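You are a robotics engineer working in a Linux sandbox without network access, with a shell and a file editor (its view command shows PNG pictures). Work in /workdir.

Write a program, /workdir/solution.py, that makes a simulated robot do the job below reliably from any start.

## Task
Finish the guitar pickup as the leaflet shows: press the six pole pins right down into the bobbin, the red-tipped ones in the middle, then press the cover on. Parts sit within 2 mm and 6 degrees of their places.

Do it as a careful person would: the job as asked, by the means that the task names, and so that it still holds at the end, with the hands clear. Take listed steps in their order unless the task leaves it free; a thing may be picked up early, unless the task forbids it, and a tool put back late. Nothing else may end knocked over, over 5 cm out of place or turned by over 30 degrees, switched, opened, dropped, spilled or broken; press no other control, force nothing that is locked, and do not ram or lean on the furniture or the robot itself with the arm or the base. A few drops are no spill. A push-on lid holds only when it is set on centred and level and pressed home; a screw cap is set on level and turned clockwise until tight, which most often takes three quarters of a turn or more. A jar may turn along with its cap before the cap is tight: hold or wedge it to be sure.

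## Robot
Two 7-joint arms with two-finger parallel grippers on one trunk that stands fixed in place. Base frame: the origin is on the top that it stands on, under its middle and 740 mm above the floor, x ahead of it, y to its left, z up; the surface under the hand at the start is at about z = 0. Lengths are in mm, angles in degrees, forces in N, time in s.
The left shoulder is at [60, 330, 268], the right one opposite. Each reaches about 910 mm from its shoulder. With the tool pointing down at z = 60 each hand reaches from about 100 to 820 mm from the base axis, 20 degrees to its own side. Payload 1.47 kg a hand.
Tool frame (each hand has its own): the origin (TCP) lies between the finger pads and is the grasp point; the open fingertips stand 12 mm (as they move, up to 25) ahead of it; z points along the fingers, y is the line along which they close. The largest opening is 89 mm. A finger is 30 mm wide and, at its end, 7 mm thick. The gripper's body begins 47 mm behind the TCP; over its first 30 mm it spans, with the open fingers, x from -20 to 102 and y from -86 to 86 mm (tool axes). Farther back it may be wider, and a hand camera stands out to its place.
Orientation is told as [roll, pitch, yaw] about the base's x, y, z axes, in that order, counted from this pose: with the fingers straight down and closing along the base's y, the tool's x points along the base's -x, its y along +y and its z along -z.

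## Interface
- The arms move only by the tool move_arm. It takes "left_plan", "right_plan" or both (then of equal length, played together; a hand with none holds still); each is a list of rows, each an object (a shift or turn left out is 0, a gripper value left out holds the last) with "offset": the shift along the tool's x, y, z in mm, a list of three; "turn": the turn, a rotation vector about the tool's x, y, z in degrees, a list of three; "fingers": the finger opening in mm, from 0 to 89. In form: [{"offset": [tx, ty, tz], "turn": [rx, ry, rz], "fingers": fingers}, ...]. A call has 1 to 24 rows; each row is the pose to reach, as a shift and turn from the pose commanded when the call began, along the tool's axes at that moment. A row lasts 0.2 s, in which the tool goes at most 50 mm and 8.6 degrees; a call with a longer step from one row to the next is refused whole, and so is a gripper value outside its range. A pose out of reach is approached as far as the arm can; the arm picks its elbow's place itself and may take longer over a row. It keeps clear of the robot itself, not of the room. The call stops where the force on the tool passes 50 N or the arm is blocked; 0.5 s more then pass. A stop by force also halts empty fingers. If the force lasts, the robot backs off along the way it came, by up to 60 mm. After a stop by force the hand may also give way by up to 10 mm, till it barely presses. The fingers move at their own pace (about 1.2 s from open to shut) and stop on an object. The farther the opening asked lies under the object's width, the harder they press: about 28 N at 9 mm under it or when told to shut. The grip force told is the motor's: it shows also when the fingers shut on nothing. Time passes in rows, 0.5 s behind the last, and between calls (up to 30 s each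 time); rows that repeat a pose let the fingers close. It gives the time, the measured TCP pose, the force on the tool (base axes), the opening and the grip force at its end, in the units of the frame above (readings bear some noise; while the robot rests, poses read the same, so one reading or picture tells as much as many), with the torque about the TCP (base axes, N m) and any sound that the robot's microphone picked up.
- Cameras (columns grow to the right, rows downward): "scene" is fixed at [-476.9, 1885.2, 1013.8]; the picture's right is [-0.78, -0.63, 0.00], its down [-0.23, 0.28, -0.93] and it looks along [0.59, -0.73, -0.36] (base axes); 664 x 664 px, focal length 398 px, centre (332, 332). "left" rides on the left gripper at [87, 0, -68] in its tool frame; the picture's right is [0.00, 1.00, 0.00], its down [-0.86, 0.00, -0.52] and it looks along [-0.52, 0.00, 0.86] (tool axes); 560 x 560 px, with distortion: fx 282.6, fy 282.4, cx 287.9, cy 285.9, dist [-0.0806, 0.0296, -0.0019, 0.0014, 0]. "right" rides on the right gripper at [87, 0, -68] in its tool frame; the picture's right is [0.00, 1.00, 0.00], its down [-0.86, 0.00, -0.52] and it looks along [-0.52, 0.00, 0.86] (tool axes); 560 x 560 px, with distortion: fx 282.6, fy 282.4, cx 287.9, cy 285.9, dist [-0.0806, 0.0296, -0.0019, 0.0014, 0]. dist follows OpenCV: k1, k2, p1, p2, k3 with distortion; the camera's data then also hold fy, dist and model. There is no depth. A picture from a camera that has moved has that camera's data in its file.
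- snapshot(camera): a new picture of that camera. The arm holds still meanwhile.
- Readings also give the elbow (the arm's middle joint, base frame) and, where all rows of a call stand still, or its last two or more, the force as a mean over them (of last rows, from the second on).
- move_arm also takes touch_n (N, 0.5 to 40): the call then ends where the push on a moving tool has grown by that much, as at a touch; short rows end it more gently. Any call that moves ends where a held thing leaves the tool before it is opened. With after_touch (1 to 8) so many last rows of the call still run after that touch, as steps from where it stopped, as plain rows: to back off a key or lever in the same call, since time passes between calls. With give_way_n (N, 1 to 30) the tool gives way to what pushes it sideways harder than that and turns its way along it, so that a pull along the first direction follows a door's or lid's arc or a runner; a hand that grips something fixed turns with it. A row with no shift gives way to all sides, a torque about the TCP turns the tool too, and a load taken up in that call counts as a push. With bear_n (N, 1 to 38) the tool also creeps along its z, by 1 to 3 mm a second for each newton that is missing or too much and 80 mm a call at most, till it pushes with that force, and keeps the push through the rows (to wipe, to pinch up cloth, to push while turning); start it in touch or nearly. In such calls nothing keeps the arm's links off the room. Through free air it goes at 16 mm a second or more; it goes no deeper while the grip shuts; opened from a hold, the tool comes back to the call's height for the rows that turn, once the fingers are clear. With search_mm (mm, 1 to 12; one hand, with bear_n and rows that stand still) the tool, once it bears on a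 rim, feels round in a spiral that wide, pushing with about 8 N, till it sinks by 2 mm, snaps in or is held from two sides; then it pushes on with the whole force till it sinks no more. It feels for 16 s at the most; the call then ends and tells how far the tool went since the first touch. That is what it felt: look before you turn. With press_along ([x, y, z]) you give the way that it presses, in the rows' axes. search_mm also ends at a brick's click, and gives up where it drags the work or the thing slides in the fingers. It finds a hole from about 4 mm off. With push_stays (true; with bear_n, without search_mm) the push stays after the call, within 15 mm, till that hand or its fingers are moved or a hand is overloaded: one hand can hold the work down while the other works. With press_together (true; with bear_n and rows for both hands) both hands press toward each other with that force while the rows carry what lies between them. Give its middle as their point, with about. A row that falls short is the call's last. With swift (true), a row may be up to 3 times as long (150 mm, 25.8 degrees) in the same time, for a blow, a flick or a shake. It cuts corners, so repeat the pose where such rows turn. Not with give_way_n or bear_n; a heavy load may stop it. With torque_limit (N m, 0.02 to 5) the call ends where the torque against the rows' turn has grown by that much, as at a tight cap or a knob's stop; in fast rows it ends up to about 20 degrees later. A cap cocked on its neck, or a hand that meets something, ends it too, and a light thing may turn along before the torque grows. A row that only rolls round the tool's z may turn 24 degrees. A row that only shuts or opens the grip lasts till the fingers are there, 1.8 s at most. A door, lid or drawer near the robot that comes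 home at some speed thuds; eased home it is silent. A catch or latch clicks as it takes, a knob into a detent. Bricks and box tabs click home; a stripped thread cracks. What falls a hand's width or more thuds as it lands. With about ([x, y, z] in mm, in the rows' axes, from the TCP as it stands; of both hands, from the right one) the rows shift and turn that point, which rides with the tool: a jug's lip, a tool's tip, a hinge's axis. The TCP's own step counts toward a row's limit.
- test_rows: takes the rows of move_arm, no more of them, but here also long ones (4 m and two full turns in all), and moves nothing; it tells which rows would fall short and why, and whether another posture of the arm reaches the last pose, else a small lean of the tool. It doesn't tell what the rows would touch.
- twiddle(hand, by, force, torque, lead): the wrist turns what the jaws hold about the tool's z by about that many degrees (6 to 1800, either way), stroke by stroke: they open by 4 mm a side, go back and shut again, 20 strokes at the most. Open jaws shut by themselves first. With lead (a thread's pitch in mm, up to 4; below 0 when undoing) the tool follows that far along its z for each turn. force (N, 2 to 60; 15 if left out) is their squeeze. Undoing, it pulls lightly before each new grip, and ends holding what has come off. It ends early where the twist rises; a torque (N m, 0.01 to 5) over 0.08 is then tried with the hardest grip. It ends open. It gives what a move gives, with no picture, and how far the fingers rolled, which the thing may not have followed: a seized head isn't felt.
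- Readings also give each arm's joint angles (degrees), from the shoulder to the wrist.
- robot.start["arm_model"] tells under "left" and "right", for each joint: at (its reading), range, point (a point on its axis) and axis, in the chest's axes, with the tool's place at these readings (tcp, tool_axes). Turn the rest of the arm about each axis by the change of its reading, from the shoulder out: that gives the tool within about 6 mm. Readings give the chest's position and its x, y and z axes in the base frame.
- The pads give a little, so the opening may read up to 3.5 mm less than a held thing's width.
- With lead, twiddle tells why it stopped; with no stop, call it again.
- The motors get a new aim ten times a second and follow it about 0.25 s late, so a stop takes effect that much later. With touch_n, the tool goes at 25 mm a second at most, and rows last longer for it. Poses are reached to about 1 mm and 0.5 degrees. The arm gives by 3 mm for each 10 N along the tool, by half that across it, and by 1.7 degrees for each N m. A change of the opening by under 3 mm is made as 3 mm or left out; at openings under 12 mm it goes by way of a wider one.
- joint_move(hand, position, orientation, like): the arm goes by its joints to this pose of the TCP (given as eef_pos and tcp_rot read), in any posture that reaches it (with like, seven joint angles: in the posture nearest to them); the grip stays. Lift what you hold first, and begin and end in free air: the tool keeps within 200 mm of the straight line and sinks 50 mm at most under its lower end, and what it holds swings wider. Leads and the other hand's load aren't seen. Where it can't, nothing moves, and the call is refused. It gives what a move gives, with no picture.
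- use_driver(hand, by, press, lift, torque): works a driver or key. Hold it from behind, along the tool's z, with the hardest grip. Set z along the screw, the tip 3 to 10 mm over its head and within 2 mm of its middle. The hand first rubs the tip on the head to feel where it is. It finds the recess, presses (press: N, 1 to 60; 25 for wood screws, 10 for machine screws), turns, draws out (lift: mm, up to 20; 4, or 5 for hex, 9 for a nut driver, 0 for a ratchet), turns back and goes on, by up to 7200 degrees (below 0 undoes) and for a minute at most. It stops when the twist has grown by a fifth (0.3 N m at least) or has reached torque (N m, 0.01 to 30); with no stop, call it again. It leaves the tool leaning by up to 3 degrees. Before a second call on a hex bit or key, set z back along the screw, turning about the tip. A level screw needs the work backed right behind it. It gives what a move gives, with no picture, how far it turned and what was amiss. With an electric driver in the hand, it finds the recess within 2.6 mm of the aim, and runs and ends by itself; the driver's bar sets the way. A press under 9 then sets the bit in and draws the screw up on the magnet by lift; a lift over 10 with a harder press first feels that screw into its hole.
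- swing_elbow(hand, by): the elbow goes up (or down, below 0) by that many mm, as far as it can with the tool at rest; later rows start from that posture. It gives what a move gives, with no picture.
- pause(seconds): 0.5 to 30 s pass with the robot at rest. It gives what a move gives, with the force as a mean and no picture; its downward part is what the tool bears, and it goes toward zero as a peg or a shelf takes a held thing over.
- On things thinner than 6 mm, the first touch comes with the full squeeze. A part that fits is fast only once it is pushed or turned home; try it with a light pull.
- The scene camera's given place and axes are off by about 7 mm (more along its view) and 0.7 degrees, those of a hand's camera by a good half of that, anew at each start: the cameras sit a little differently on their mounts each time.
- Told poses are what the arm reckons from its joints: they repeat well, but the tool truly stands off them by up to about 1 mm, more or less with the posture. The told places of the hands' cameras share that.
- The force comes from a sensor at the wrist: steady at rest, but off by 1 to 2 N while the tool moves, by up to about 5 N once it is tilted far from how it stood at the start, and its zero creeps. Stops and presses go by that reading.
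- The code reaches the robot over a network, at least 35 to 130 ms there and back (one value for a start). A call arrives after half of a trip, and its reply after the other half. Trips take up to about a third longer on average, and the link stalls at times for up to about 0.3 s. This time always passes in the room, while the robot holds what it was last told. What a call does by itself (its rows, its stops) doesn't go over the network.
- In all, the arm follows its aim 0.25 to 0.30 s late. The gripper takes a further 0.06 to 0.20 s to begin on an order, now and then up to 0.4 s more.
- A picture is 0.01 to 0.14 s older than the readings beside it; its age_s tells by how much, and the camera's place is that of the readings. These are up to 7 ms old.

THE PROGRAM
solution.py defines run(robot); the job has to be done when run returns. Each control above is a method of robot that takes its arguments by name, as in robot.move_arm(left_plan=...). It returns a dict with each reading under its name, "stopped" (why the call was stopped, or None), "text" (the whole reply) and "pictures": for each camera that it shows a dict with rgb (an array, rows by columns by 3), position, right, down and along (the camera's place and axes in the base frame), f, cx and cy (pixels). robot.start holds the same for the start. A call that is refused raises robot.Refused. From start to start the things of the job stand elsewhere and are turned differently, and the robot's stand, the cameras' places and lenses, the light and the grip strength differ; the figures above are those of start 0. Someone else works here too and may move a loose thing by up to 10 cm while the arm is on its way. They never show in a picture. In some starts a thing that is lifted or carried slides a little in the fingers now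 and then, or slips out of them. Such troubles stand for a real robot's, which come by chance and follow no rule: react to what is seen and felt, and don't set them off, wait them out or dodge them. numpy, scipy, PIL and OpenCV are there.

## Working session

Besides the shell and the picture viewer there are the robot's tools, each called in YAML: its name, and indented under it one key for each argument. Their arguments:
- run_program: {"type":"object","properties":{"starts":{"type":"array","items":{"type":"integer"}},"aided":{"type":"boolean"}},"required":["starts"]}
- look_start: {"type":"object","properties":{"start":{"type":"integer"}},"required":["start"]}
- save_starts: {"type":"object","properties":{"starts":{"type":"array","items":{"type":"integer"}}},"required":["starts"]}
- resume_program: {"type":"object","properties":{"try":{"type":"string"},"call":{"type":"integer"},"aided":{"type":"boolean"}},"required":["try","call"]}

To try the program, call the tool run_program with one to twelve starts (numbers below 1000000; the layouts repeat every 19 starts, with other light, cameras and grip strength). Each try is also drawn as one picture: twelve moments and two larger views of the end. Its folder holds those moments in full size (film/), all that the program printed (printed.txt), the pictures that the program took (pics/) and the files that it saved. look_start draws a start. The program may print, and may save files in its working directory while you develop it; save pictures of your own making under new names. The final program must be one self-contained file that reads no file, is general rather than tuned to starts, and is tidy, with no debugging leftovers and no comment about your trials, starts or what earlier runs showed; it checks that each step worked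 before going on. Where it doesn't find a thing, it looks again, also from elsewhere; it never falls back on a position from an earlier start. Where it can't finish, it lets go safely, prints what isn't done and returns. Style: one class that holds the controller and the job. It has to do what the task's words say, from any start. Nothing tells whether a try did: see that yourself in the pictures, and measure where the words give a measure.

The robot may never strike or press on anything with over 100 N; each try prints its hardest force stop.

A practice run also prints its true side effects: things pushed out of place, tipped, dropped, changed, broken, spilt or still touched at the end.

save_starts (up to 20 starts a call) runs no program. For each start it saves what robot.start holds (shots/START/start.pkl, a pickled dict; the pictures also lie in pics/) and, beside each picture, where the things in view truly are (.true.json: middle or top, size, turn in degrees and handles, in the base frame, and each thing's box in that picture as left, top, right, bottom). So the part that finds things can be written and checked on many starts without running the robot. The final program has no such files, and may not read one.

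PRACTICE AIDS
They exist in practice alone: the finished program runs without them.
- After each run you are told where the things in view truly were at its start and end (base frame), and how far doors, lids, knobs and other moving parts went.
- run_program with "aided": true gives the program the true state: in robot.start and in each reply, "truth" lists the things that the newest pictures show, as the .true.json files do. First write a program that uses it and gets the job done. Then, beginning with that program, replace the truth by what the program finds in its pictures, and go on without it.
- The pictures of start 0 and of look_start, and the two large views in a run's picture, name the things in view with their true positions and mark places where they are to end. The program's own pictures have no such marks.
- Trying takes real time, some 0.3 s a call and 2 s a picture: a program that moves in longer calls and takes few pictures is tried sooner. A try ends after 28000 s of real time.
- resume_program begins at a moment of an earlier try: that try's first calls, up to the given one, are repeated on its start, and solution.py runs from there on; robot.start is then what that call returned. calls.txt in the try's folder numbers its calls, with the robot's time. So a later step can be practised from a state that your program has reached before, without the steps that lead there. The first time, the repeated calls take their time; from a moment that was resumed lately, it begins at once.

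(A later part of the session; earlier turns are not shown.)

```bash
cd /workdir; cat src/f_look.py src/g_grasp.py
```

```text
    # ------------------------------------------------------------------ looking

    def look(self, hand, place, height, yaws=(), tilt=8.0):
        """A picture with the camera at a height over a place; None if the hand can't get there."""
        side = 1 if hand == "left" else -1
        for yaw in [*yaws, *(side * np.array([0, 30, 60, -30, 90, 180, 135, -60, -90]))]:
            rot = self.attitude(yaw, tilt)
            position = np.array([place[0], place[1], height]) - rot @ self.eye(hand)
            if self.room(position, rot, 30, [self.leaflet]) > 15 and self.posture(hand, position, rot)[0] < 5:
                if self.reach(hand, position, rot):
                    return self.picture(hand)
        return None

    def picture(self, hand):
        return self.develop(hand, self.robot.snapshot(camera=hand)["pictures"][hand])

    def peering_pose(self, end, outward):
        """The pose in which the left camera looks at the end of a lying pin from a few cm."""
        rot = self.attitude(self.heading(-outward), -35)
        position = end + (0.9 * outward + UP) * 32 - rot @ self.eye("left")
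        under = (position + self.hand_shape(89) @ rot.T)[:, 2].min() - end[2] + PIN_WIDTH / 2
        return position + (0.9 * outward + UP) * max(0.0, 7 - under), rot

    def tell_ends(self, pin):
        """Look at both ends of a lying plain pin, if there is room, and point its box to the upper one."""
        ways = (pin.axes[:, 0], -pin.axes[:, 0])
        ends = [pin.top - UP * PIN_WIDTH / 2 + way * pin.size[0] / 2 for way in ways]
        poses = [self.peering_pose(end, way) for end, way in zip(ends, ways)]
        boxes = self.obstacles(pin.top[2] - PIN_WIDTH)
        if any(self.room(*pose, 89, boxes) < 5 or self.trouble("left", *pose) > 8 for pose in poses):
            return pin
        scores = []
        for (position, rot), end, way in zip(poses, ends, ways):
            self.come_above("left", position, rot)
            self.grip("left", 89)
            self.descend("left", position, rot, 0)
            scores.append(self.bluntness(self.picture("left"), end, way))
        if abs(scores[0] - scores[1]) < 0.4:
            return pin
        return self.box(pin.top, pin.top[2], pin.yaw + 180 * np.argmax(scores), pin.size,
                        kind=pin.kind, standing=False, pointed=True)

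    def overviews(self):
        """Pictures of the whole table, from one place after another."""
        for place in ((240, -90), (240, -260), (260, 90), (330, -100), (170, -60)):
            view = self.look("left", place, 380)
            if view:
                yield view

    def survey(self):
        """Find the board, the block, the leaflet and the cover."""
        for view in self.overviews():
            board = self.find_board(view)
            self.board = board or self.board
            block = board and self.find_block(view)
            if block:
                break
        else:
            raise RuntimeError("the board and the bobbin are not to be seen")
        self.keep_block(block)
        ahead = self.look("left", (200, self.board.top[1]), 380, tilt=-14)
        self.leaflet = self.find_leaflet(ahead or view) or self.leaflet
        self.calibrate("left")
        self.board = self.find_board(view) or self.board
        ends = [self.box(self.board.top + sign * self.board.axes @ [130, 10, 0], BOARD[2] + HOLDER[2],
                         self.board.yaw, HOLDER) for sign in (1, -1)]
        self.holder = max(ends, key=lambda end: np.median(self.plan(view, end.top, end.axes, (50, 50), 2).red))
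        self.note_cover(view)
        if self.setbacks:
            aside = self.look("left", (330, 340), 270, [LEAN_YAW])
            self.litter = self.find_pins(aside) if aside else []
        self.measure_block()

    def note_cover(self, view):
        cover = self.find_cover(view)
        self.cover = cover and self.box(cover.top, BOARD[2] + COVER[1], cover.yaw, [*cover.size[:2], 30])

    def keep_block(self, block):
        """Take a new pose of the block, keeping its ends named as they were."""
        old = self.block.yaw if self.block else 0.0
        self.block = self.box(block.top, block.top[2], old + (block.yaw - old + 90) % 180 - 90, BLOCK)

    def calibrate(self, hand):
        """Find how a hand's camera sits on its mount, from views of the block all round."""
        if hand in self.calibrated:
            return
        shots = [(0, 220, 8), (45, 310, 3), (90, 260, 6), (180, 230, 12), (225, 290, 8), (270, 260, 11)]
        views = [self.look(hand, self.block.top, height, [yaw, yaw + 30, yaw - 30], tilt) for yaw, height, tilt in shots]
        corners = np.array(list(product((-0.5, 0.5), (-0.5, 0.5), [0]))) * BLOCK
        guess = np.r_[np.zeros(6), self.block.top[:2], self.block.yaw]

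        def misfit(x):
            self.mounts[hand] = x[:6]
            points = np.array([*x[6:8], self.block.top[2]]) + corners @ self.turn(UP * x[8]).T
            errors = [(self.project(view, points) - pixels).ravel() / 0.4 for view, pixels in seen]
            return np.concatenate([*errors, x[:3] / 3.5, x[3:6] / 0.35])

        self.mounts[hand] = np.zeros(6)
        for _ in range(2):
            seen = []
            for view in filter(None, views):
                block = self.find_block(view)
                block = block and self.fit_edges(view, block, self.steeliness)
                if block:
                    self.keep_block(block)
                    seen.append((view, self.project(view, block.top + block.scale * corners @ self.block.axes.T)))
            fit = least_squares(misfit, guess)
            self.mounts[hand] = fit.x[:6]
        if len(seen) < 4 or np.sqrt(np.mean(fit.fun ** 2)) > 1.8:
            self.mounts[hand] = np.zeros(6)
            raise RuntimeError("the views of the block don't agree")
        self.calibrated.add(hand)

    def measure_block(self, yaws=()):
        """Measure the block from straight above; the picture that it was measured in."""
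        for _ in range(4):
            view = self.look("left", self.block.top, 232, yaws)
            block = view and self.find_block(view)
            if not block:
                block = next(filter(None, map(self.find_block, self.overviews())), None)
            elif np.linalg.norm((block.top - self.camera(view)[0])[:2]) < 20:
                block = self.fit_edges(view, block, self.steeliness)
                if block:
                    self.keep_block(block)
                    self.filled = [self.hole_light(view, index) > -0.15 for index in range(len(HOLES))]
                    return view
            if block:
                self.keep_block(block)
        raise RuntimeError("the block can't be measured")

    def hand_for(self, place):
        """The left hand where it reaches down to a place with ease, else the one that does it better."""
        def strain(hand):
            return min(self.posture(hand, np.array([place[0], place[1], 30]), self.attitude(yaw))[0] for yaw in (60, 240))
        hand = "left" if strain("left") < 3 else min(PARK, key=strain)
        self.calibrate(hand)
        return hand

    def free_spots(self):
        """Places on the bare table, left of the board, to lay parts down and take them anew; the best first."""
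        poses = [(UP * 30, self.attitude(LEAN_YAW, tilt)) for tilt in (0, LEAN)]

        def crowding(spot):
            room = min(self.room(spot + above, rot, 89, [self.leaflet]) for above, rot in poses)
            litter = sum(max(0, 70 - np.linalg.norm((pin.top - spot)[:2])) for pin in self.loose + self.litter)
            return max(0, 125 - self.outside(self.board, spot)) + max(0, 20 - room) + litter
        spots = [np.array([x, y, 0.0]) for y in (340, 380, 420, 290, 240) for x in (345, 320)]
        return sorted((spot for spot in spots if self.outside(self.board, spot) > 35), key=crowding)

    def sightings(self, kind):
        """Rough places of pins of that kind, from one look after another."""
        places = [(self.holder.top, 270), (self.free_spots()[0], 270), (self.block.top, 232),
                  *((self.board.top + [x, y, 0], 300) for y in (120, -80, -260, 300, 480) for x in (70, -70))]
        if self.last_place is not None:
            yield self.last_place
            places.insert(0, (self.last_place, 270))
        for place, height in places:
            view = self.look("left", place, height)
            if view:
                if np.linalg.norm(place - self.holder.top) < 60:
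                    self.holder = self.fit_edges(view, self.holder, lambda strip: strip.red) or self.holder
                pins = [pin for pin in self.find_pins(view) if pin.kind == kind]
                yield from (pin.top for pin in sorted(pins, key=lambda pin: not pin.standing))

    def locate_pin(self, kind):
        """A pin of that kind seen from close by, and the hand for it; the hard ones are left till last."""
        for top in self.sightings(kind):
            if sum(np.linalg.norm((top - place)[:2]) < 5 for place in self.tried) > 1:
                continue
            hand = self.hand_for(top)
            view = self.look(hand, top, top[2] + 170, [LEAN_YAW] if top[1] > 230 else [])
            pins = sorted(self.find_pins(view) if view else [], key=lambda pin: np.linalg.norm(pin.top - top))
            if pins and pins[0].kind == kind and np.linalg.norm((pins[0].top - top)[:2]) < 25:
                self.last_place, self.loose = pins[0].top, pins[1:]
                return pins[0], hand
        self.tried = []
        raise RuntimeError(f"no {kind} pin is to be had")
    # ------------------------------------------------------------------ taking and laying down

    def grip_at(self, point, rot, opening, cost, **more):
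        """A way to take something, with a point of the fingers (tool frame: contact) put at a place."""
        contact = more.pop("contact", [0, 0, self.fingertip(opening)])
        return Thing(position=point - rot @ contact, rot=rot, opening=opening, cost=cost, **more)

    def flat_grips(self, pin):
        """Ways to take a lying pin from above: by its sides or its ends, askew or off centre if need be."""
        length, floor = pin.size[0], pin.top - UP * (PIN_WIDTH - 1.3)
        for turned, width, depth, skews, reach in ((0, PIN_WIDTH, length, (0, -11, 11, -22, 22), 18),
                                                   (90, length, PIN_WIDTH, (0, -8, 8, -16, 16, -24, 24), 12)):
            for skew, play, slide, flip in product(skews, (7, 3.5), range(-reach, reach + 1, 3), (0, 180)):
                rot = self.attitude(pin.yaw + turned + skew + flip)
                opening = width * np.cos(np.radians(skew)) + depth * np.sin(np.radians(abs(skew))) + play
                cost = 0.04 * abs(slide) + (skew / 18) ** 2 + turned / 150 + (7 - play) / 7
                yield self.grip_at(floor + slide * rot[:, 0], rot, opening, cost, width=width, skew=skew)

    def leaning_grips(self, pin):
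        """The way, if any, to take a lying pin by its upper end with the corners of the fingers."""
        if pin.pointed and abs((pin.yaw - LEAN_YAW + 180) % 360 - 180) < 30:
            corner = pin.top + pin.axes[:, 0] * (pin.size[0] / 2 - 5) - UP * (PIN_WIDTH - 1.3)
            yield self.grip_at(corner, self.attitude(pin.yaw, LEAN), 14, 0, contact=[-15, 0, TIP], width=PIN_WIDTH)

    def upright_grips(self, pin):
        """Ways to take a standing pin by its top."""
        for yaw, slide in product(range(0, 360, 30), (0, -9, 9)):
            rot, cost = self.attitude(pin.yaw + yaw), abs(slide) / 9 + 0.3 * bool(yaw % 90)
            yield self.grip_at(pin.top - UP * 6 + slide * rot[:, 0], rot, 14, cost, width=PIN_WIDTH)

    def best_grip(self, hand, grips, boxes, least):
        """The grip with the most room and the least cost that the arm can reach; after setbacks, by some chance."""
        def room(grip, shift=0.0):
            return min(self.room(grip.position + shift, grip.rot, width, boxes) for width in (grip.opening, grip.width))

        best, strains = Thing(rating=np.inf), {}
        costs = [(grip.cost + 0.3 * self.setbacks * self.chance.random(), grip) for grip in grips]
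        for cost, grip in sorted(costs, key=lambda pair: pair[0]):
            if cost - 3 >= best.rating:
                break
            grip.room = room(grip)
            grip.rating = cost - min(grip.room, 3)
            if grip.room >= least and grip.rating < best.rating:
                key = grip.rot.tobytes()
                if key not in strains:
                    strains[key] = max(0.0, self.trouble(hand, grip.position, grip.rot) - 1)
                grip.rating += strains[key] / 4
                best = min(best, grip, key=lambda one: one.rating)
        if best.rating == np.inf:
            return None
        along = best.rot[:, 0] * [1, 1, 0]
        best.aside = max(along, -along, key=lambda way: room(best, 2 * way))
        return best

    def take(self, hand, grip, part, name, to_floor=False, lie=0.0):
        """Shut the fingers on a part, which can be laid down again at the tilt lie."""
        if not grip:
            raise RuntimeError(f"there is no room to take the {name}")
        self.come_above(hand, grip.position, grip.rot)
        self.grip(hand, grip.opening)
        self.descend(hand, grip.position, grip.rot, 11)
        for shift in (0.0, 1.5, 3.0):
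            position = grip.position + shift * grip.aside
            if shift:
                self.go(hand, position + UP * 13, step=3)
            early = self.feel(hand, position - UP * (3.0 if to_floor else 0.0))
            if early is None or early < (4.8 if to_floor else 2.0):
                break
        else:
            raise RuntimeError(f"the fingers met something beside the {name}")
        self.send(hand, [{"fingers": max(0.0, grip.width - 10)}])
        self.send(hand, [{}])
        if abs(self.opening(hand) - grip.width) > 2.5:
            self.send(hand, [{"fingers": float(grip.opening)}])
            raise RuntimeError(f"the fingers didn't get the {name}")
        position, rot = self.pose(hand)
        foot = (part.top - UP * part.size[2] - position) @ rot * [1, 0, 1]
        self.held = Thing(name=name, hand=hand, width=self.opening(hand), foot=foot, lie=lie)

    def release(self, by):
        held, self.held = self.held, None
        self.send(held.hand, [{"fingers": min(89.0, held.width + by)}])

    def lay_down(self, yaws, tilt=0.0):
        """Lay the held part on a free spot, with the hand at the first of these yaws that it can reach."""
        hand = self.held.hand
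        for yaw, spot in product([*yaws, *(LEAN_YAW + np.array([0, 180, 90, -90]))], self.free_spots()):
            rot = self.attitude(yaw, tilt)
            position = spot - rot @ self.held.foot
            position -= UP * self.lowest(position, rot)
            if self.room(position, rot, 30, [*self.hindrances(), self.board]) > 10 and self.trouble(hand, position, rot) < 6:
                break
        self.come_above(hand, position, rot)
        self.last_place = spot
        self.go(hand, position + UP * 32, rot)
        self.feel(hand, position - UP * 2)
        if self.held.name == "cover":
            self.bear(hand, 3, 5)
        self.release(9)
        self.go(hand, self.pose(hand)[0] + UP * 20, step=8)
        self.lift(hand)

    def shoves(self, hand, pin, rating):
        """Shifts of the block that give a grip on a pin with a clearly better rating, the best first."""
        block, plans = self.block, []
        grid = np.array(list(product(np.linspace(-0.5, 0.5, 27), np.linspace(-0.5, 0.5, 15), [0])))
        for distance, way in product((20, 30), (*block.axes.T[:2], *-block.axes.T[:2])):
            self.block = self.box(block.top + way * distance, block.top[2], block.yaw, BLOCK)
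            face = self.block.top + grid * BLOCK @ block.axes.T
            others = filter(None, (self.holder, self.cover, pin, *self.loose))
            if (min(self.outside(box, face, flat=True).min() for box in others) > 2
                    and np.linalg.norm(self.shoved + way * distance) < 42):
                grip = self.best_grip(hand, self.flat_grips(pin), self.obstacles(pin.top[2] - PIN_WIDTH), 1.0)
                if grip and grip.rating < rating - 1:
                    plans.append((grip.rating + distance / 60, distance, way))
        self.block = block
        return [plan[1:] for plan in sorted(plans, key=lambda plan: plan[0])]

    def shove_block(self, hand, pin, rating):
        """Slide the block a little away from a pin, if that helps; whether it was done."""
        for distance, way in self.shoves(hand, pin, rating):
            behind = self.block.top - way * (np.abs(way @ self.block.axes) @ BLOCK / 2 + 11) - UP * 5
            grips = [self.grip_at(behind, self.attitude(self.heading(way) + side), 0, 0, width=0) for side in (90, -90)]
            push = self.best_grip("left", grips, self.obstacles(BOARD[2]), 2.0)
            if push:
                self.come_above("left", push.position, push.rot)
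                self.grip("left", 0)
                self.descend("left", push.position, push.rot, 0)
                self.go("left", push.position + way * (distance + 8), step=3, touch_n=25)
                self.go("left", self.pose("left")[0] - way * 4)
                self.shoved = self.shoved + way * distance
                self.measure_block()
                return True
        return False
```

```bash
cd /workdir; cat src/h_job.py src/z_debug.py; cat dev/build.sh dev/ed.py dev/brief.sh dev/harness.py dev/pk.py
```

```text
    # ------------------------------------------------------------------ the pins

    def fetch_pin(self, kind):
        """Get a pin upright into the left hand, its tapered end down."""
        stood_at = None
        for _ in range(10):
            pin, hand = self.locate_pin(kind)
            if not pin.standing:
                stood_at = self.turn_pin(hand, pin)
                continue
            grip = self.best_grip(hand, self.upright_grips(pin), self.obstacles(self.holder.top[2] - 1), 0.0)
            self.take(hand, grip, pin, kind + " pin", lie=LEAN)
            in_holder = np.linalg.norm((self.holder_holes() - pin.top)[:, :2], axis=1).min() < 4
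            stood_up = stood_at is not None and np.linalg.norm((pin.top - stood_at)[:2]) < 20
            if hand == "left" and (kind == "red" or in_holder or stood_up):
                return
            self.lay_down([], LEAN)
        raise RuntimeError(f"the {kind} pin doesn't come to stand")

    def turn_pin(self, hand, pin):
        """Stand a lying pin up and tell where or, failing that, get it to lie more handily."""
        name = pin.kind + " pin"
        if hand == "left" and not pin.pointed:
            pin = self.tell_ends(pin)
        boxes = self.obstacles(pin.top[2] - PIN_WIDTH)
        grip = hand == "left" and self.best_grip(hand, self.leaning_grips(pin), boxes, 5.0)
        if grip:
            self.take(hand, grip, pin, name, to_floor=True, lie=LEAN)
            self.lay_down([LEAN_YAW], LEAN - 90)
            return self.last_place
        grip = self.best_grip(hand, self.flat_grips(pin), boxes, 1.0)
        rating = grip.rating if grip else np.inf
        if rating > 0 and self.shove_block(hand, pin, rating):
            return None
        if not grip and self.setbacks > 2:
            grip = self.best_grip(hand, self.flat_grips(pin), boxes, -1.5)
        self.take(hand, grip, pin, name, to_floor=True)
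        yaw = LEAN_YAW + self.heading(grip.rot[:, 1]) - 90 - pin.yaw - grip.skew
        self.lay_down([yaw, yaw + 20, yaw - 20] if pin.pointed else [yaw, yaw + 180])
        return None

    def easiest(self, place, contact, turns):
        """The easiest of some yaws, counted from the bobbin's, to put a point of the left hand at a place."""
        def cost(turn):
            rot = self.attitude(self.block.yaw + turn)
            position = place - rot @ contact
            crowding = max(0, 20 - self.room(position, rot, 14, self.hindrances()))
            return self.trouble("left", position, rot) + crowding - 0.3 * rot[1, 1]
        return min(turns, key=cost)

    def come_over(self, target, contact, turns):
        """Measure the block and bring a point of the left hand high over target(); the pose to go down to."""
        self.measure_block([self.block.yaw + self.easiest(target(), contact, turns)])
        rot = self.attitude(self.block.yaw + self.easiest(target(), contact, turns))
        position = target() - rot @ contact
        self.come_above("left", position, rot)
        return position, rot

    def feed(self, position, rot, least, full):
        """Lower the held part from a pose at the mouth of its seat; whether it went at least so far in."""
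        def depth():
            return position[2] - self.pose("left")[0][2]

        self.descend("left", position, rot, 8)
        if self.feel("left", position - UP * (full + 7), 3.0) is None:
            return False
        if depth() < full:
            self.bear("left", 8, 12)
            if depth() < least:
                self.bear("left", 8, 4, search_mm=3.5)
            if depth() < full:
                self.bear("left", 10, 12)
            self.bear("left", 1, 4)
        return depth() >= least

    def set_pin(self, index, kind):
        """Fetch a pin and stand it in its hole."""
        self.fetch_pin(kind)
        for _ in range(2):
            position, rot = self.come_over(lambda: self.hole(index), self.held.foot, (0, 180))
            if self.feed(position, rot, 4.5, 7.0):
                self.last_place = None
                self.release(8)
                self.go("left", self.pose("left")[0] + UP * 20, step=8)
                return
        raise RuntimeError(f"the {kind} pin doesn't go into its hole")

    def ready_press(self, target, home, opening, turns):
        """Bring the fingertips over target(); the pose in which they have it down at the height home."""
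        self.lift("left")
        self.grip("left", opening)
        return self.come_over(lambda: np.array([*target()[:2], home]), [0, 0, TIP], turns)

    def press(self, name, position, rot):
        """Press a part down till it snaps home."""
        self.descend("left", position, rot, 18)
        if self.feel("left", position - UP * 3) is None:
            raise RuntimeError(f"the fingers don't feel the {name}")
        snapped = False
        for force in (22, 30, 38):
            self.bear("left", force, 16)
            snapped |= "snap" in self.now["text"]
            proud = self.pose("left")[0][2] - position[2]
            if snapped and proud < 1.2:
                break
        self.bear("left", 1, 6)
        self.lift("left")
        if proud > (2.5 if snapped else 1.2):
            raise RuntimeError(f"the {name} doesn't go right down")

    def fit_pin(self, index, kind):
        if not self.filled[index]:
            self.set_pin(index, kind)
        beside = np.sign(HOLES[index]) * 2.5     # keeps the fingers off the pin's neighbour
        pose = self.ready_press(lambda: self.hole(index) + beside * self.block.axes[:, 0],
                                self.block.top[2] + PIN_LENGTH[kind], 0, (90, -90))
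        if not self.filled[index]:
            raise RuntimeError(f"the {kind} pin isn't in its hole")
        self.press(kind + " pin", *pose)

    # ------------------------------------------------------------------ the cover

    def locate_cover(self):
        """The cover seen from close by, with how it lies, and the hand for it."""
        rough = (cover and cover.top for cover in map(self.find_cover, self.overviews()))
        for top in chain([self.last_place, self.cover and self.cover.top], rough):
            if top is not None:
                hand = self.hand_for(top)
                view = self.look(hand, top, 200)
                cover = view and self.find_cover(view)
                if cover and np.linalg.norm((cover.top - top)[:2]) > 20:
                    hand = self.hand_for(cover.top)
                    view = self.look(hand, cover.top, 200)
                    cover = view and self.find_cover(view)
                if cover:
                    return self.read_cover(view, cover), hand
        raise RuntimeError("the cover is not to be seen")

    def read_cover(self, view, outline):
        """How the cover lies: upright, inverted, on its side, askew over an edge, or on the bobbin."""
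        along, across = outline.axes.T[:2]
        middle = self.come_to_rest(view, outline.top, COVER[2])
        floors = [self.floor(middle + u * along + v * across) for u, v in product((-32, -4, 4, 32), (-4, 4))]
        floor = min(floors[2:6])
        if floor < max(floors) and floor < self.bobbin().top[2]:
            return self.box(middle, np.mean(floors) + COVER[2], outline.yaw, COVER, lie="askew")
        best = (0.6, "side", floor + COVER[1], None)
        for lie, level in (("upright", floor + COVER[2]), ("inverted", floor + 1.5), ("seated", COVER_HOME + 1)):
            score, holes = self.find_holes(view, self.lift_to(view, outline.top, level), outline.axes, 5)
            misfit = abs(np.polyfit(HOLES, holes @ along, 1)[0] - 1)
            if misfit < 0.03 and score > best[0]:
                best = (score, lie, max(level, floor + COVER[2]) if lie == "inverted" else level, holes)
        _, lie, top, holes = best
        if holes is None:
            lie = "side" if outline.size[1] < 19 else "askew"
            return self.box(self.lift_to(view, outline.top, top), top, outline.yaw, COVER, lie=lie)
        return self.box(holes.mean(0), top, self.heading(HOLES @ holes), COVER, lie=lie)

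    def closed_side(self, hand, cover):
        """The direction in which the face with the holes points, of a cover that lies on its side."""
        scores = []
        for sign in (1, -1):
            out = sign * cover.axes[:, 1]
            view = self.look(hand, cover.top + 85 * out, 190, [self.heading(-out)], tilt=-5)
            face = cover.top + out * COVER[2] / 2 - UP * COVER[1] / 2
            scores.append(view and self.find_holes(view, face, np.c_[cover.axes[:, 0], UP], 3)[0] or 0)
            if scores[-1] > 0.7:
                return out
        return cover.axes[:, 1] * (1 if scores[0] > scores[1] else -1)

    def cover_grips(self, cover):
        """Ways to take the cover by its long sides."""
        width = COVER[2] if cover.lie == "side" else COVER[1]
        for flip, slide, depth, play in product((0, 180), range(-24, 25, 8), (9, 6), (16, 8)):
            rot = self.attitude(cover.yaw + flip)
            cost = abs(slide) / 20 + (9 - depth) / 4 + (16 - play) / 16
            yield self.grip_at(cover.top + slide * rot[:, 0] - UP * depth, rot, width + play, cost, width=width)

    def rolling_grips(self, cover, ways):
        """Ways to take the cover by its ends, so that a lean of the hand turns one of these ways up."""
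        width = COVER[2] if cover.lie == "side" else COVER[1]
        for way, tilt in product(ways, (-14, 0)):
            corner = cover.top - way * width / 2 - UP * 10
            yield self.grip_at(corner, self.attitude(self.heading(-way), tilt), 84, (tilt + 14) / 14,
                               contact=[-14, 0, self.fingertip(COVER[0])], width=COVER[0])

    def fetch_cover(self):
        """Get the cover upright into the left hand, unless it sits on the bobbin."""
        for _ in range(6):
            cover, hand = self.locate_cover()
            if cover.lie == "seated":
                return
            self.cover, grip = None, None
            boxes = self.obstacles(0)
            if hand == "left" and cover.lie in ("side", "inverted"):
                ways = [self.closed_side(hand, cover)] if cover.lie == "side" else [cover.axes[:, 1], -cover.axes[:, 1]]
                grip = self.best_grip(hand, self.rolling_grips(cover, ways), boxes, 2.0)
            rolling = bool(grip)
            grip = grip or self.best_grip(hand, self.cover_grips(cover), boxes, 0.5)
            self.take(hand, grip, cover, "cover")
            if hand == "left" and cover.lie == "upright":
                return
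            if rolling:
                self.lay_down([LEAN_YAW], LEAN)
            else:
                self.lay_down([LEAN_YAW + 90, LEAN_YAW - 90])
        raise RuntimeError("the cover doesn't come to lie upright")

    def fit_cover(self):
        self.fetch_cover()
        for attempt in range(3):
            if not self.held:
                break
            if attempt == 2:
                raise RuntimeError("the cover doesn't go over the bobbin")
            position, rot = self.come_over(lambda: self.bobbin().top, self.held.foot, (0, 180))
            if self.feed(position, rot, 8.0, 10.5):
                self.last_place = self.block.top
                self.release(10)
        self.press("cover", *self.ready_press(lambda: self.bobbin().top, COVER_HOME, 13, (0, 180)))
        self.cover_home = True

    # ------------------------------------------------------------------ the job

    def clear_hands(self):
        """Lift both hands and lay down what is still held."""
        for hand in PARK:
            self.lift(hand)
        if self.held:
            self.lay_down([LEAN_YAW], self.held.lie)

    def work(self):
        """Do what is left of the job, beginning with a fresh look at the scene."""
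        self.clear_hands()
        self.survey()
        self.to_do.sort(key=lambda step: not self.filled[step[0]])
        while self.to_do:
            self.fit_pin(*self.to_do[0])
            self.to_do, self.setbacks, self.tried = self.to_do[1:], 0, []
        self.loose = self.litter = []
        self.fit_cover()

    def run(self):
        for hand in PARK:
            self.go(hand, self.pose(hand)[0] + [-100, 0, 20])
        while not self.cover_home and self.setbacks < 12:
            try:
                self.work()
            except (RuntimeError, self.robot.Refused) as trouble:
                print(f"Looking again: {trouble}.")
                self.setbacks += 1
                self.tried += [] if self.last_place is None else [self.last_place]
                if self.to_do and self.setbacks % 2 == 0:
                    hard = self.to_do[0][1]
                    self.to_do.sort(key=lambda step: step[1] == hard)
        self.clear_hands()
        if not self.cover_home:
            print(f"Not done: {len(self.to_do)} pins and the cover are not pressed home.")


def run(robot):
    PickupJob(robot).run()


# ---- development tracing
import pickle, time
np.set_printoptions(precision=1, suppress=True, linewidth=200)
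class Traced(PickupJob):
    n = 0
    def log(self, *a):
        with open("trace.txt", "a") as f: print("%6.1f" % self.now["t"], *a, file=f)
    def state(self, hand, tag):
        l = self.now
        extra = [x for x in l["text"].split("\n") if x.startswith(("heard", "hand out")) or "reach" in x]
        self.log("   ", tag, hand[0], l[hand + "_eef_pos"], l[hand + "_tcp_rot"], "F", l[hand + "_contact_force"], "op", l[hand + "_opening"], (l["stopped"] or "").replace("the force on the tool changed by as much as was asked", "TOUCH").replace(" (left hand)", "").replace("stopped in ", "").split("; the comm")[0][:110], extra or "")
    def send(self, hand, rows, **o):
        try: return super().send(hand, rows, **o)
        finally: self.state(hand, "mv%d%s" % (len(rows), "".join(" %s=%s" % (k[:4], v) for k, v in {**o, **{k: v for k, v in rows[0].items() if k == "fingers"}}.items() if k != "press_along")))
    def swing(self, hand, position, rot, joints):
        try: return super().swing(hand, position, rot, joints)
        finally: self.state(hand, "swing")
    def develop(self, hand, picture):
        if not hasattr(self, "held"): return super().develop(hand, picture)
        self.n += 1; self.log("pic", self.n, *moved())
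        pickle.dump({"pic": dict(picture), "hand": hand, "truth": TRUTH[0], "world": {k: getattr(self, k) for k in ("mounts", "casts", "board", "holder", "block", "cover", "leaflet", "held")}}, open("p%03d.pkl" % self.n, "wb"))
        return super().develop(hand, picture)
def brief(x):
    if isinstance(x, Thing): return "<" + " ".join("%s=%s" % (k, brief(v)) for k, v in vars(x).items() if k not in ("axes", "rot", "image", "focal", "dist", "centre", "size")) + ">"
    if isinstance(x, (tuple, list)): return "(" + ", ".join(map(brief, x)) + ")" if len(x) < 5 else "[%d]" % len(x)
    if isinstance(x, np.ndarray): return str(x) if x.ndim == 1 else "R"
    if isinstance(x, (float, np.floating)): return "%.2f" % x
    return "" if callable(x) or hasattr(x, "__next__") else str(x)
def traced(name):
    def call(self, *a, **k):
        try: r = getattr(PickupJob, name)(self, *a, **k)
        except Exception as e:
            self.log(name, "RAISED", e); raise
        self.log(name, brief([x for x in a if not isinstance(x, list)]), "->", brief(r), *([self.mounts[a[0]].round(2).tolist()] if name == "calibrate" else [brief(self.block), [round(float(self.hole_light(r, i)), 2) for i in range(6)]] if name == "measure_block" else []))
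        return r
    setattr(Traced, name, call)
for name in "survey locate_pin best_grip take lay_down shove_block feel feed press fit_pin locate_cover closed_side fit_cover measure_block find_leaflet bluntness tell_ends".split(): traced(name)
TRUTH, KNOWN = [None], []
def moved():
    out = []
    for t in TRUTH[0] or []:
        if not any(u["name"] == t["name"] and np.linalg.norm(np.subtract(u["centre"], t["centre"])) < 2.5 for u in KNOWN):
            KNOWN.append(t); out.append("%s%s y%d t%d;" % (t["name"][:5] if "pickup" not in t["name"][:6] else t["name"][7:11], [int(c) for c in t["centre"]], t["yaw"], t["tilt"]))
    return out
def spy(robot):
    snap = robot.snapshot
    def snapshot(**k):
        r = snap(**k); TRUTH[0] = r.get("truth"); return r
    robot.snapshot = snapshot
def run(robot):
    spy(robot)
    job = Traced(robot); t = time.process_time()
    try: job.run()
    finally:
        job.log("END", job.mounts, "cpu", time.process_time() - t)
    try:
        job.look("left", job.block.top, 260)
        job.log("FINAL", [(t["name"][:5], t["centre"], t["tilt"]) for t in TRUTH[0] or []])
    except Exception as e: job.log("no final look", e)
#!/bin/sh
cd /workdir/src; if [ "$1" = final ]; then cat [a-y]_*.py > ../solution.py; else cat [a-z]_*.py > ../solution.py; fi; python3 -m py_compile ../solution.py; wc -l ../solution.py
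def sub(p, old, new, count=1):
    p='/workdir/src/'+p
    s=open(p).read(); assert old in s, (p, old); open(p,'w').write(s.replace(old,new) if count==0 else s.replace(old,new,count))
def between(p,a,b,new):
    p='/workdir/src/'+p
    s=open(p).read(); i=s.index(a); k=s.index(b,i) if b else len(s); open(p,'w').write(s[:i]+new+s[k:])
#!/bin/sh
# brief.sh run [from to]
awk -v a=${2:-0} -v b=${3:-1e9} '$1>=a && $1<=b' /workdir/runs/$1/trace.txt | grep -E "RAISED|heard|pic [0-9]+ .|locate_|best_grip|feed|blunt|shove|calib|FINAL|END|left the|${4:-zzzz}" | sed -e 's/  */ /g' -e 's/standing=False//g' -e 's/(<hand=left[^)]*)//' | cut -c1-${W:-170}
import sys,glob,pickle,re,numpy as np,cv2,time
np.set_printoptions(precision=2,suppress=True,linewidth=200)
src=''.join(open(f).read() for f in sorted(glob.glob('/workdir/src/[a-y]_*.py')))
exec(compile(src,'sol','exec'))
from data import RUNS,truth
def job():
    j=PickupJob.__new__(PickupJob); j.mounts={h:np.zeros(6) for h in('left','right')}; j.casts={h:np.zeros(2,np.float32) for h in('left','right')}; return j
def load(j,f): d=pickle.load(open(f,'rb')); v=j.develop(d.get('hand','left'),d['pic']); v.rgb=d['pic']['rgb']; v.truth=d['truth']; return v
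def tile(ims,cols,name='t1'):
    h=max(i.shape[0] for i in ims); w=max(i.shape[1] for i in ims)
    ims=[np.pad(i if i.ndim==3 else np.dstack([i]*3),((0,h-i.shape[0]+2),(0,w-i.shape[1]+2),(0,0))) for i in ims]
    while len(ims)%cols: ims.append(ims[0]*0)
    cv2.imwrite(f'/workdir/pics/{name}.png',np.vstack([np.hstack(ims[i:i+cols]) for i in range(0,len(ims),cols)]).clip(0,255).astype(np.uint8)[:,:,::-1])
def rgb(j,v,pts): return cv2.remap(v.rgb,j.project(v,pts).astype(np.float32),None,cv2.INTER_LINEAR)
import sys,pickle,cv2,numpy as np
# usage: pk.py out cols scale crop|- files(pkl)...
out,cols,sc,crop=sys.argv[1],int(sys.argv[2]),float(sys.argv[3]),sys.argv[4]
ims=[]
for f in sys.argv[5:]:
    im=np.ascontiguousarray(pickle.load(open(f,'rb'))['pic']['rgb'][:,:,::-1])
    if crop!='-':
        x0,y0,x1,y1=map(int,crop.split(',')); im=im[y0:y1,x0:x1]
    im=cv2.resize(im,None,fx=sc,fy=sc,interpolation=cv2.INTER_CUBIC if sc>1 else cv2.INTER_AREA)
    cv2.putText(im,'/'.join(f.split('/')[-2:])[4:-4],(4,14),0,0.45,(255,0,255),1); ims.append(im)
while len(ims)%cols: ims.append(ims[0]*0)
cv2.imwrite('/workdir/pics/'+out+'.png',np.vstack([np.hstack(ims[i:i+cols]) for i in range(0,len(ims),cols)]))
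```

```bash
cd /workdir; ls runs | tail -30; cat dev/feeds.py; python3 dev/feeds.py 026 027 | tail -100; ls start0 start0/pics
```

```text
022_start47
022_start51
022_start55
023_start45
023_start47
023_start51
023_start55
023_start57
023_start58
023_start63
023_start67
024_start57
024_start59
024_start60
024_start75
025_start59
026_start79
026_start80
026_start84
026_start87
026_start92
026_start94
027_start100
027_start102
027_start105
027_start109
027_start110
027_start112
027_start98
027_start99
import sys,glob,re,numpy as np
np.set_printoptions(precision=1,suppress=True,linewidth=200)
def pose(l):
    m=re.search(r' [lr] (\[.*?\]) (\[.*?\]) F (\[.*?\])',l); return [np.array(eval(x)) for x in m.groups()]
rows=[]
for f in sorted(sum([glob.glob('/workdir/runs/%s_start*/trace.txt'%a) for a in sys.argv[1:]],[])):
    L=open(f).read().split('\n'); out=[]
    for i,l in enumerate(L):
        if re.match(r'\s*[\d.]+ take \(',l): take=L[i-1]; src='T' if pose(take)[0][1]>230 else 'H'
        m=re.match(r'\s*[\d.]+ feed \(\[(.*?)\], R, 4.50.*-> (\w+)',l)
        if m:
            tgt=np.array(m[1].split(),float); k=i-1
            while 'feel (' not in L[k]: k-=1
            first=pose(L[k-1]); fin=pose(L[i-1] if 'mv' in L[i-1] else L[i-2]); search=any('sear' in x for x in L[k:i])
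            a=np.radians(first[1][2]); X=-np.array([np.cos(a),np.sin(a),0]); Y=np.array([-np.sin(a),np.cos(a),0])
            e=lambda p:np.array([(p[0]-tgt)@X,(p[0]-tgt)@Y,tgt[2]-p[0][2]])
            out.append('%s%s%d %s>%s'%(src,'S' if search else ' ',round(first[1][2]/90)%4,e(first),e(fin)))
            rows.append((src=='T',search,*e(first),*e(fin)))
    print(f.split('/')[-2][9:],' '.join(o for o in out if 'S' in o))
r=np.array(rows)
for t in (0,1):
    q=r[r[:,0]==t]; print('table' if t else 'holder',len(q),'searched',q[:,1].sum()); q=q[np.abs(q[:,5:7]).max(1)<4]; print(q[:,2:].mean(0).round(2).tolist(),q[:,2:].std(0).round(2).tolist())
print(np.sort(r[:,4]).round(1))
79 
80 TS1 [ 0.9 -0.3  0.4]>[0.2 1.3 9.9]
84 
87 TS1 [ 0.1 -0.2  1.3]>[0.7 0.8 8.2]
92 HS1 [ 0.7 -0.1  0.4]>[-0.9 -0.7  8. ] TS1 [0.6 0.2 0.9]>[-0.4 -0.3  8.5]
94 
100 TS3 [-0.   0.4  0.9]>[0.2 1.3 9.4] TS1 [ 0.3 -0.3  1.3]>[-0.8 -0.5  9.3]
102 TS1 [0.5 0.1 1.3]>[-0.4 -1.1  9.9]
105 TS0 [ 0.3 -0.3  0.1]>[-4.7 -1.3  5.8] HS2 [0.5 0.5 2.6]>[-1.6 -3.3  4.5] HS2 [-0.   0.1  2.8]>[-6.8  0.2  9.7]
109 TS0 [-0.6 -0.1  0.6]>[ 0.6  0.9 10.4] TS0 [ 0.  -0.1  1.6]>[0.9 1.  9.7]
110 HS3 [-0.2  0.5  1.4]>[0.6 1.5 9.3] HS3 [-0.5  0.5  0.9]>[-0.4  1.2  7.8] HS3 [-0.1  0.1  0.7]>[-0.3  1.3  9.7]
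112 HS3 [-0.3  0.9  0.3]>[3.  1.1 7.6] TS3 [-0.1  0.4  0.1]>[2.8 1.7 9.1]
98 
99 TS3 [-0.6  0.7  0.1]>[-2.9 -0.8  7.2] TS3 [0.1 0.  0.8]>[ 2.  -0.4  8.4] TS3 [-0.3  0.8  0.2]>[ 6.2 -0.3  6.4]
holder 37 searched 7.0
[0.04, -0.04, 1.63, -0.1, 0.01, 8.59] [0.4, 0.46, 0.96, 0.82, 0.99, 1.1]
table 44 searched 13.0
[0.14, -0.08, 1.41, 0.05, 0.04, 9.06] [0.42, 0.39, 0.73, 0.86, 0.8, 1.03]
[0.1 0.1 0.1 0.2 0.2 0.2 0.3 0.4 0.4 0.5 0.5 0.6 0.6 0.7 0.7 0.7 0.8 0.8 0.9 0.9 0.9 0.9 0.9 1.  1.1 1.1 1.2 1.2 1.2 1.2 1.2 1.3 1.3 1.3 1.3 1.3 1.3 1.3 1.4 1.4 1.4 1.4 1.4 1.4 1.5 1.5 1.5 1.6 1.6
 1.6 1.6 1.6 1.7 1.7 1.8 1.8 1.8 1.8 1.9 1.9 1.9 2.  2.  2.  2.1 2.1 2.1 2.2 2.2 2.3 2.3 2.4 2.4 2.5 2.6 2.8 2.9 3.7 3.9 4.  4.4]
start0:
pics

start0/pics:
000_left.json
000_left.png
000_right.json
000_right.png
000_scene.json
000_scene.png
```

```bash
cd /workdir; grep -n -B14 "feed (" runs/027_start110/trace.txt | cut -c1-200 | sed -e 's/  */ /g' | head -90
```

```text
38- 51.6 mv1 fing=0.0 l [260.8, 96.0, 50.4] [-0.2, -0.1, 90.2] F [-0.2, -0.6, 0.3] op 6.5 
39- 52.4 mv1 l [260.8, 95.9, 50.4] [-0.2, 0.0, 90.2] F [-0.3, -0.5, 0.4] op 6.5 
40- 52.4 take (left, <position=[260.2 95.9 50.3] opening=14 cost=0.00 width=6.00 room=5.81 rating=-3.00 aside=[ 0. -1. 0.]>, <top=[260.2 95.9 32. ] yaw=90.17 kind=red standing=True>, red pin) ->
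41- 54.3 mv6 l [260.7, 95.7, 134.4] [-0.2, -0.1, 90.2] F [-0.2, -0.2, 0.4] op 6.5 
42- 59.0 swing l [245.1, -90.5, 151.5] [-0.1, 8.0, -89.8] F [0.0, 0.3, 0.2] op 6.5 
43- 59.0 pic 12 red-t[245, -87, 124] y90 t8;
44- 59.0 measure_block () -> <hand=left position=[243.7 -13.9 231.5]> <top=[243.6 -9.7 32. ] yaw=-89.84> [-0.75, -0.93, -1.14, -1.24, -1.15, -1.04]
45- 60.6 swing l [243.0, -4.6, 134.3] [0.0, 0.2, -89.9] F [-0.1, -0.5, 0.1] op 6.5 
46- 61.6 mv2 l [243.8, -4.4, 102.3] [0.0, -0.2, -89.9] F [-0.1, -0.5, 0.1] op 6.5 
47- 62.8 mv3 touc=6 l [243.8, -4.5, 92.3] [0.0, -0.2, -89.9] F [0.0, -0.4, 0.2] op 6.5 
48- 65.5 mv20 touc=3.0 l [244.3, -4.7, 83.8] [0.1, -0.2, -89.9] F [0.7, -0.3, 0.3] op 6.5 row 10: TOUCH 
49- 65.5 feel (left, [243.6 -4.5 70.4], 3.00) -> 13.40
50- 68.5 mv12 bear=8 give=1 l [245.2, -5.1, 74.8] [-0.3, -0.2, -89.9] F [-1.3, 0.0, 7.5] op 6.5 
51- 69.9 mv4 bear=1 give=1 l [245.1, -5.0, 74.9] [-0.3, -0.1, -89.9] F [0.3, -1.1, 0.5] op 6.5 
52: 69.9 feed ([243.6 -4.5 84.4], R, 4.50, 7.00) -> True
--
84- 112.5 mv1 l [228.3, 119.7, 50.0] [-0.2, -0.2, 0.1] F [-0.1, -0.5, 0.4] op 6.5 
85- 112.5 take (left, <position=[228.3 119.9 50.3] opening=14 cost=0.00 width=6.00 room=3.50 rating=-2.85 aside=[ 1. 0. -0.]>, <top=[228.3 119.9 32. ] yaw=90.19 kind=red standing=True>, red pin) ->
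86- 114.4 mv6 l [228.8, 119.8, 134.8] [-0.2, -0.2, 0.1] F [-0.2, -0.2, 0.2] op 6.5 
87- 120.8 swing l [244.6, -90.4, 151.2] [0.2, 7.8, -89.8] F [-0.6, 0.0, 0.4] op 6.5 
88- 120.8 pic 16
89- 120.8 measure_block () -> <hand=left position=[243.2 -13.6 231. ]> <top=[243.7 -9.8 32. ] yaw=-89.88> [-0.79, -0.96, 0.59, -1.24, -1.17, -1.04]
90- 122.4 swing l [243.4, -14.9, 134.0] [0.0, 0.1, -89.9] F [-0.2, -0.4, 0.3] op 6.5 
91- 123.4 mv2 l [243.4, -15.0, 102.7] [0.1, -0.1, -89.9] F [-0.2, -0.4, 0.3] op 6.5 
92- 124.8 mv4 touc=6 l [243.9, -16.3, 91.7] [0.1, -0.1, -89.9] F [-0.2, -0.2, 0.4] op 6.5 
93- 127.5 mv20 touc=3.0 l [244.2, -15.4, 82.6] [0.1, -0.1, -89.8] F [-0.3, -0.2, 0.8] op 6.5 row 11: TOUCH 
94- 127.5 feel (left, [243.7 -15.2 70. ], 3.00) -> 12.60
95- 130.5 mv12 bear=8 give=1 l [244.7, -15.4, 82.4] [-0.2, -0.1, -89.8] F [0.0, -0.2, 7.6] op 6.5 
96- 134.0 mv4 bear=8 sear=3.5 l [245.2, -14.6, 74.7] [-0.1, -0.1, -89.8] F [-0.1, -0.8, 0.9] op 6.5 row 4: it sank and bears again, or is held from two sides 
97- 135.4 mv4 bear=1 give=1 l [245.2, -14.6, 74.7] [-0.2, -0.1, -89.8] F [-0.3, -0.5, 0.7] op 6.5 
98: 135.4 feed ([243.7 -15.2 84. ], R, 4.50, 7.00) -> True
--
130- 179.8 mv1 l [260.8, 119.7, 48.1] [-0.2, -0.1, 90.2] F [0.1, -0.3, 0.7] op 6.5 
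131- 179.8 take (left, <position=[260. 119.9 48.3] opening=14 cost=0.00 width=6.00 room=14.91 rating=-3.00 aside=[ 0. -1. 0.]>, <top=[260. 119.9 30. ] yaw=90.19 kind=plain standing=True>, plain p
132- 181.6 mv6 l [261.0, 119.4, 134.5] [-0.2, -0.1, 90.2] F [-0.1, 0.0, 0.3] op 6.5 
133- 186.3 swing l [244.8, -91.0, 151.7] [0.2, 8.2, -89.8] F [-0.1, 0.1, 0.8] op 6.5 
134- 186.3 pic 20 plain[245, -87, 125] y90 t9;
135- 186.3 measure_block () -> <hand=left position=[243.6 -14.5 232. ]> <top=[243.9 -9.7 32. ] yaw=-89.91> [-0.75, -0.95, 0.63, 0.53, -1.15, -1.04]
136- 188.0 swing l [243.9, 6.1, 134.7] [0.1, 0.1, -89.8] F [0.2, -0.3, 0.5] op 6.5 
137- 189.0 mv2 l [244.0, 6.2, 102.1] [-0.1, 0.0, -89.8] F [0.0, -0.2, 0.6] op 6.5 
138- 190.4 mv4 touc=6 l [243.9, 5.5, 90.3] [-0.1, 0.0, -89.8] F [0.1, -0.3, 0.5] op 6.5 
139- 193.1 mv20 touc=3.0 l [244.3, 5.5, 81.2] [-0.1, 0.1, -89.8] F [0.9, -0.4, 0.6] op 6.5 row 10: TOUCH 
140- 193.1 feel (left, [243.8 6. 68.1], 3.00) -> 13.10
141- 196.1 mv12 bear=8 give=1 l [244.4, 5.1, 80.8] [0.2, -0.3, -90.3] F [0.9, 0.1, 7.9] op 6.5 
142- 199.6 mv4 bear=8 sear=3.5 l [245.0, 5.6, 74.3] [0.2, -0.3, -90.3] F [0.8, -0.4, 1.3] op 6.5 row 4: it sank and bears again, or is held from two sides 
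143- 201.0 mv4 bear=1 give=1 l [245.0, 5.6, 74.3] [0.2, -0.2, -90.3] F [0.2, 0.1, 0.9] op 6.5 
144: 201.0 feed ([243.8 6. 82.1], R, 4.50, 7.00) -> True
--
279- 415.3 mv1 fing=0.0 l [343.4, 337.0, 35.3] [0.0, 0.0, 90.6] F [0.1, -0.3, 0.0] op 6.5 
280- 416.1 mv1 l [343.4, 337.0, 35.4] [0.0, 0.0, 90.6] F [0.2, -0.3, 0.0] op 6.5 
281- 416.1 take (left, <position=[343.3 337.5 35.3] opening=14 cost=0.00 width=6.00 room=117.16 rating=-3.00 aside=[-0. 1. -0.]>, <top=[343.3 337.5 17. ] yaw=90.24 kind=plain standing=True>, plain 
282- 417.9 mv6 l [342.6, 337.0, 134.4] [0.0, 0.0, 90.6] F [0.2, -0.2, -0.1] op 6.5 
283- 423.6 swing l [245.8, -89.4, 151.3] [0.1, 7.8, -89.7] F [-0.2, 0.2, 0.2] op 6.5 
284- 423.6 pic 35
285- 423.6 measure_block () -> <hand=left position=[244.4 -12.7 230.9]> <top=[243.8 -9.7 32. ] yaw=-89.84> [-0.79, 0.76, 0.62, 0.55, -1.15, -1.05]
286- 425.2 swing l [244.1, -24.2, 134.3] [-0.1, 0.1, -89.7] F [0.1, -0.1, 0.0] op 6.5 
287- 426.2 mv2 l [243.5, -25.2, 102.7] [-0.1, 0.1, -89.7] F [0.0, -0.2, 0.0] op 6.5 
288- 427.6 mv4 touc=6 l [243.7, -24.3, 89.9] [0.4, -0.4, -90.3] F [-0.1, -0.1, 0.0] op 6.5 
289- 430.2 mv19 touc=3.0 l [244.5, -24.9, 80.3] [0.4, -0.4, -90.2] F [0.4, -0.3, -0.2] op 6.5 row 10: TOUCH 
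290- 430.2 feel (left, [243.8 -24.8 68.4], 3.00) -> 11.90
291- 433.2 mv12 bear=8 give=1 l [245.0, -25.5, 74.5] [0.1, -0.2, -90.3] F [-1.2, -0.1, 7.9] op 6.5 
292- 434.6 mv4 bear=1 give=1 l [245.0, -25.4, 74.6] [0.1, -0.2, -90.2] F [0.2, -2.6, 2.1] op 6.5 
293: 434.6 feed ([243.8 -24.8 82.4], R, 4.50, 7.00) -> True
--
325- 478.4 mv1 l [228.6, 95.8, 48.5] [-0.3, 0.2, 90.0] F [-0.1, -0.1, 0.2] op 6.5 
326- 478.4 take (left, <position=[228.2 96.2 48.3] opening=14 cost=0.00 width=6.00 room=26.02 rating=-3.00 aside=[-0. 1. -0.]>, <top=[228.2 96.2 30. ] yaw=90.16 kind=plain standing=True>, plain p
327- 480.2 mv6 l [228.5, 95.6, 134.3] [-0.3, 0.2, 90.0] F [0.0, -0.1, -0.2] op 6.5 
328- 484.8 swing l [244.7, -90.3, 151.7] [-0.1, 7.9, -89.9] F [-0.2, 0.4, 0.3] op 6.5 
329- 484.8 pic 39
330- 484.8 measure_block () -> <hand=left position=[243.5 -13.4 231.3]> <top=[243.6 -9.6 32. ] yaw=-89.91> [-0.76, 0.74, 0.62, 0.53, 0.6, -1.02]
331- 486.4 swing l [243.3, 17.0, 134.7] [-0.1, 0.2, -89.9] F [-0.1, -0.3, 0.1] op 6.5 
332- 487.5 mv2 l [244.0, 17.1, 101.9] [-0.1, -0.2, -90.0] F [0.0, 0.0, 0.1] op 6.5 
333- 488.9 mv4 touc=6 l [243.9, 16.6, 90.4] [0.4, -0.1, -90.0] F [-0.1, 0.0, 0.3] op 6.5 
334- 491.6 mv20 touc=3.0 l [243.7, 16.9, 81.8] [0.4, -0.1, -90.0] F [0.4, 0.0, 0.6] op 6.5 row 11: TOUCH 
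335- 491.6 feel (left, [243.6 17. 68.5], 3.00) -> 13.30
336- 494.6 mv12 bear=8 give=1 l [244.7, 16.2, 80.9] [0.6, -0.4, -90.0] F [0.5, 0.1, 7.7] op 6.5 
337- 498.1 mv4 bear=8 sear=3.5 l [244.9, 16.7, 72.8] [0.4, -0.3, -89.9] F [0.5, -0.2, 1.1] op 6.5 row 4: it sank and bears again, or is held from two sides 
338- 499.4 mv4 bear=1 give=1 l [244.9, 16.7, 72.8] [0.3, -0.3, -89.9] F [0.2, -0.3, 0.6] op 6.5 
339: 499.4 feed ([243.6 17. 82.5], R, 4.50, 7.00) -> True
--
436- 636.8 mv1 fing=0.0 l [343.8, 337.1, 35.8] [0.0, -0.1, 90.2] F [-0.1, -0.1, 0.6] op 6.5 
437- 637.6 mv1 l [343.8, 337.1, 35.8] [0.0, -0.1, 90.2] F [0.0, -0.1, 0.6] op 6.5 
438- 637.6 take (left, <position=[343.8 337.5 35.3] opening=14 cost=0.00 width=6.00 room=116.96 rating=-3.00 aside=[-0. 1. -0.]>, <top=[343.8 337.5 17. ] yaw=90.17 kind=plain standing=True>, plain 
439- 639.4 mv6 l [344.5, 337.4, 134.6] [0.0, 0.0, 90.2] F [0.0, -0.1, 0.3] op 6.5 
440- 641.3 swing l [243.0, 70.8, 151.3] [0.0, 7.9, 90.3] F [-0.1, -0.3, 0.2] op 6.5 
441- 641.3 pic 47 plain[243, 67, 124] y-81 t8;
442- 641.3 measure_block () -> <hand=left position=[242.5 -5.3 231.4]> <top=[244.3 -9.9 32. ] yaw=-89.88> [0.89, 0.8, 0.6, 0.51, 0.66, -1.28]
443- 642.9 swing l [244.0, -36.2, 133.8] [0.1, 0.1, 90.1] F [-0.1, 0.0, 0.7] op 6.5 
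444- 643.9 mv2 l [244.4, -35.8, 102.5] [0.0, -0.2, 90.1] F [0.0, 0.0, 0.5] op 6.5 
445- 645.3 mv4 touc=6 l [244.6, -36.3, 91.2] [0.0, -0.2, 90.1] F [-0.1, -0.1, 0.6] op 6.5 
```

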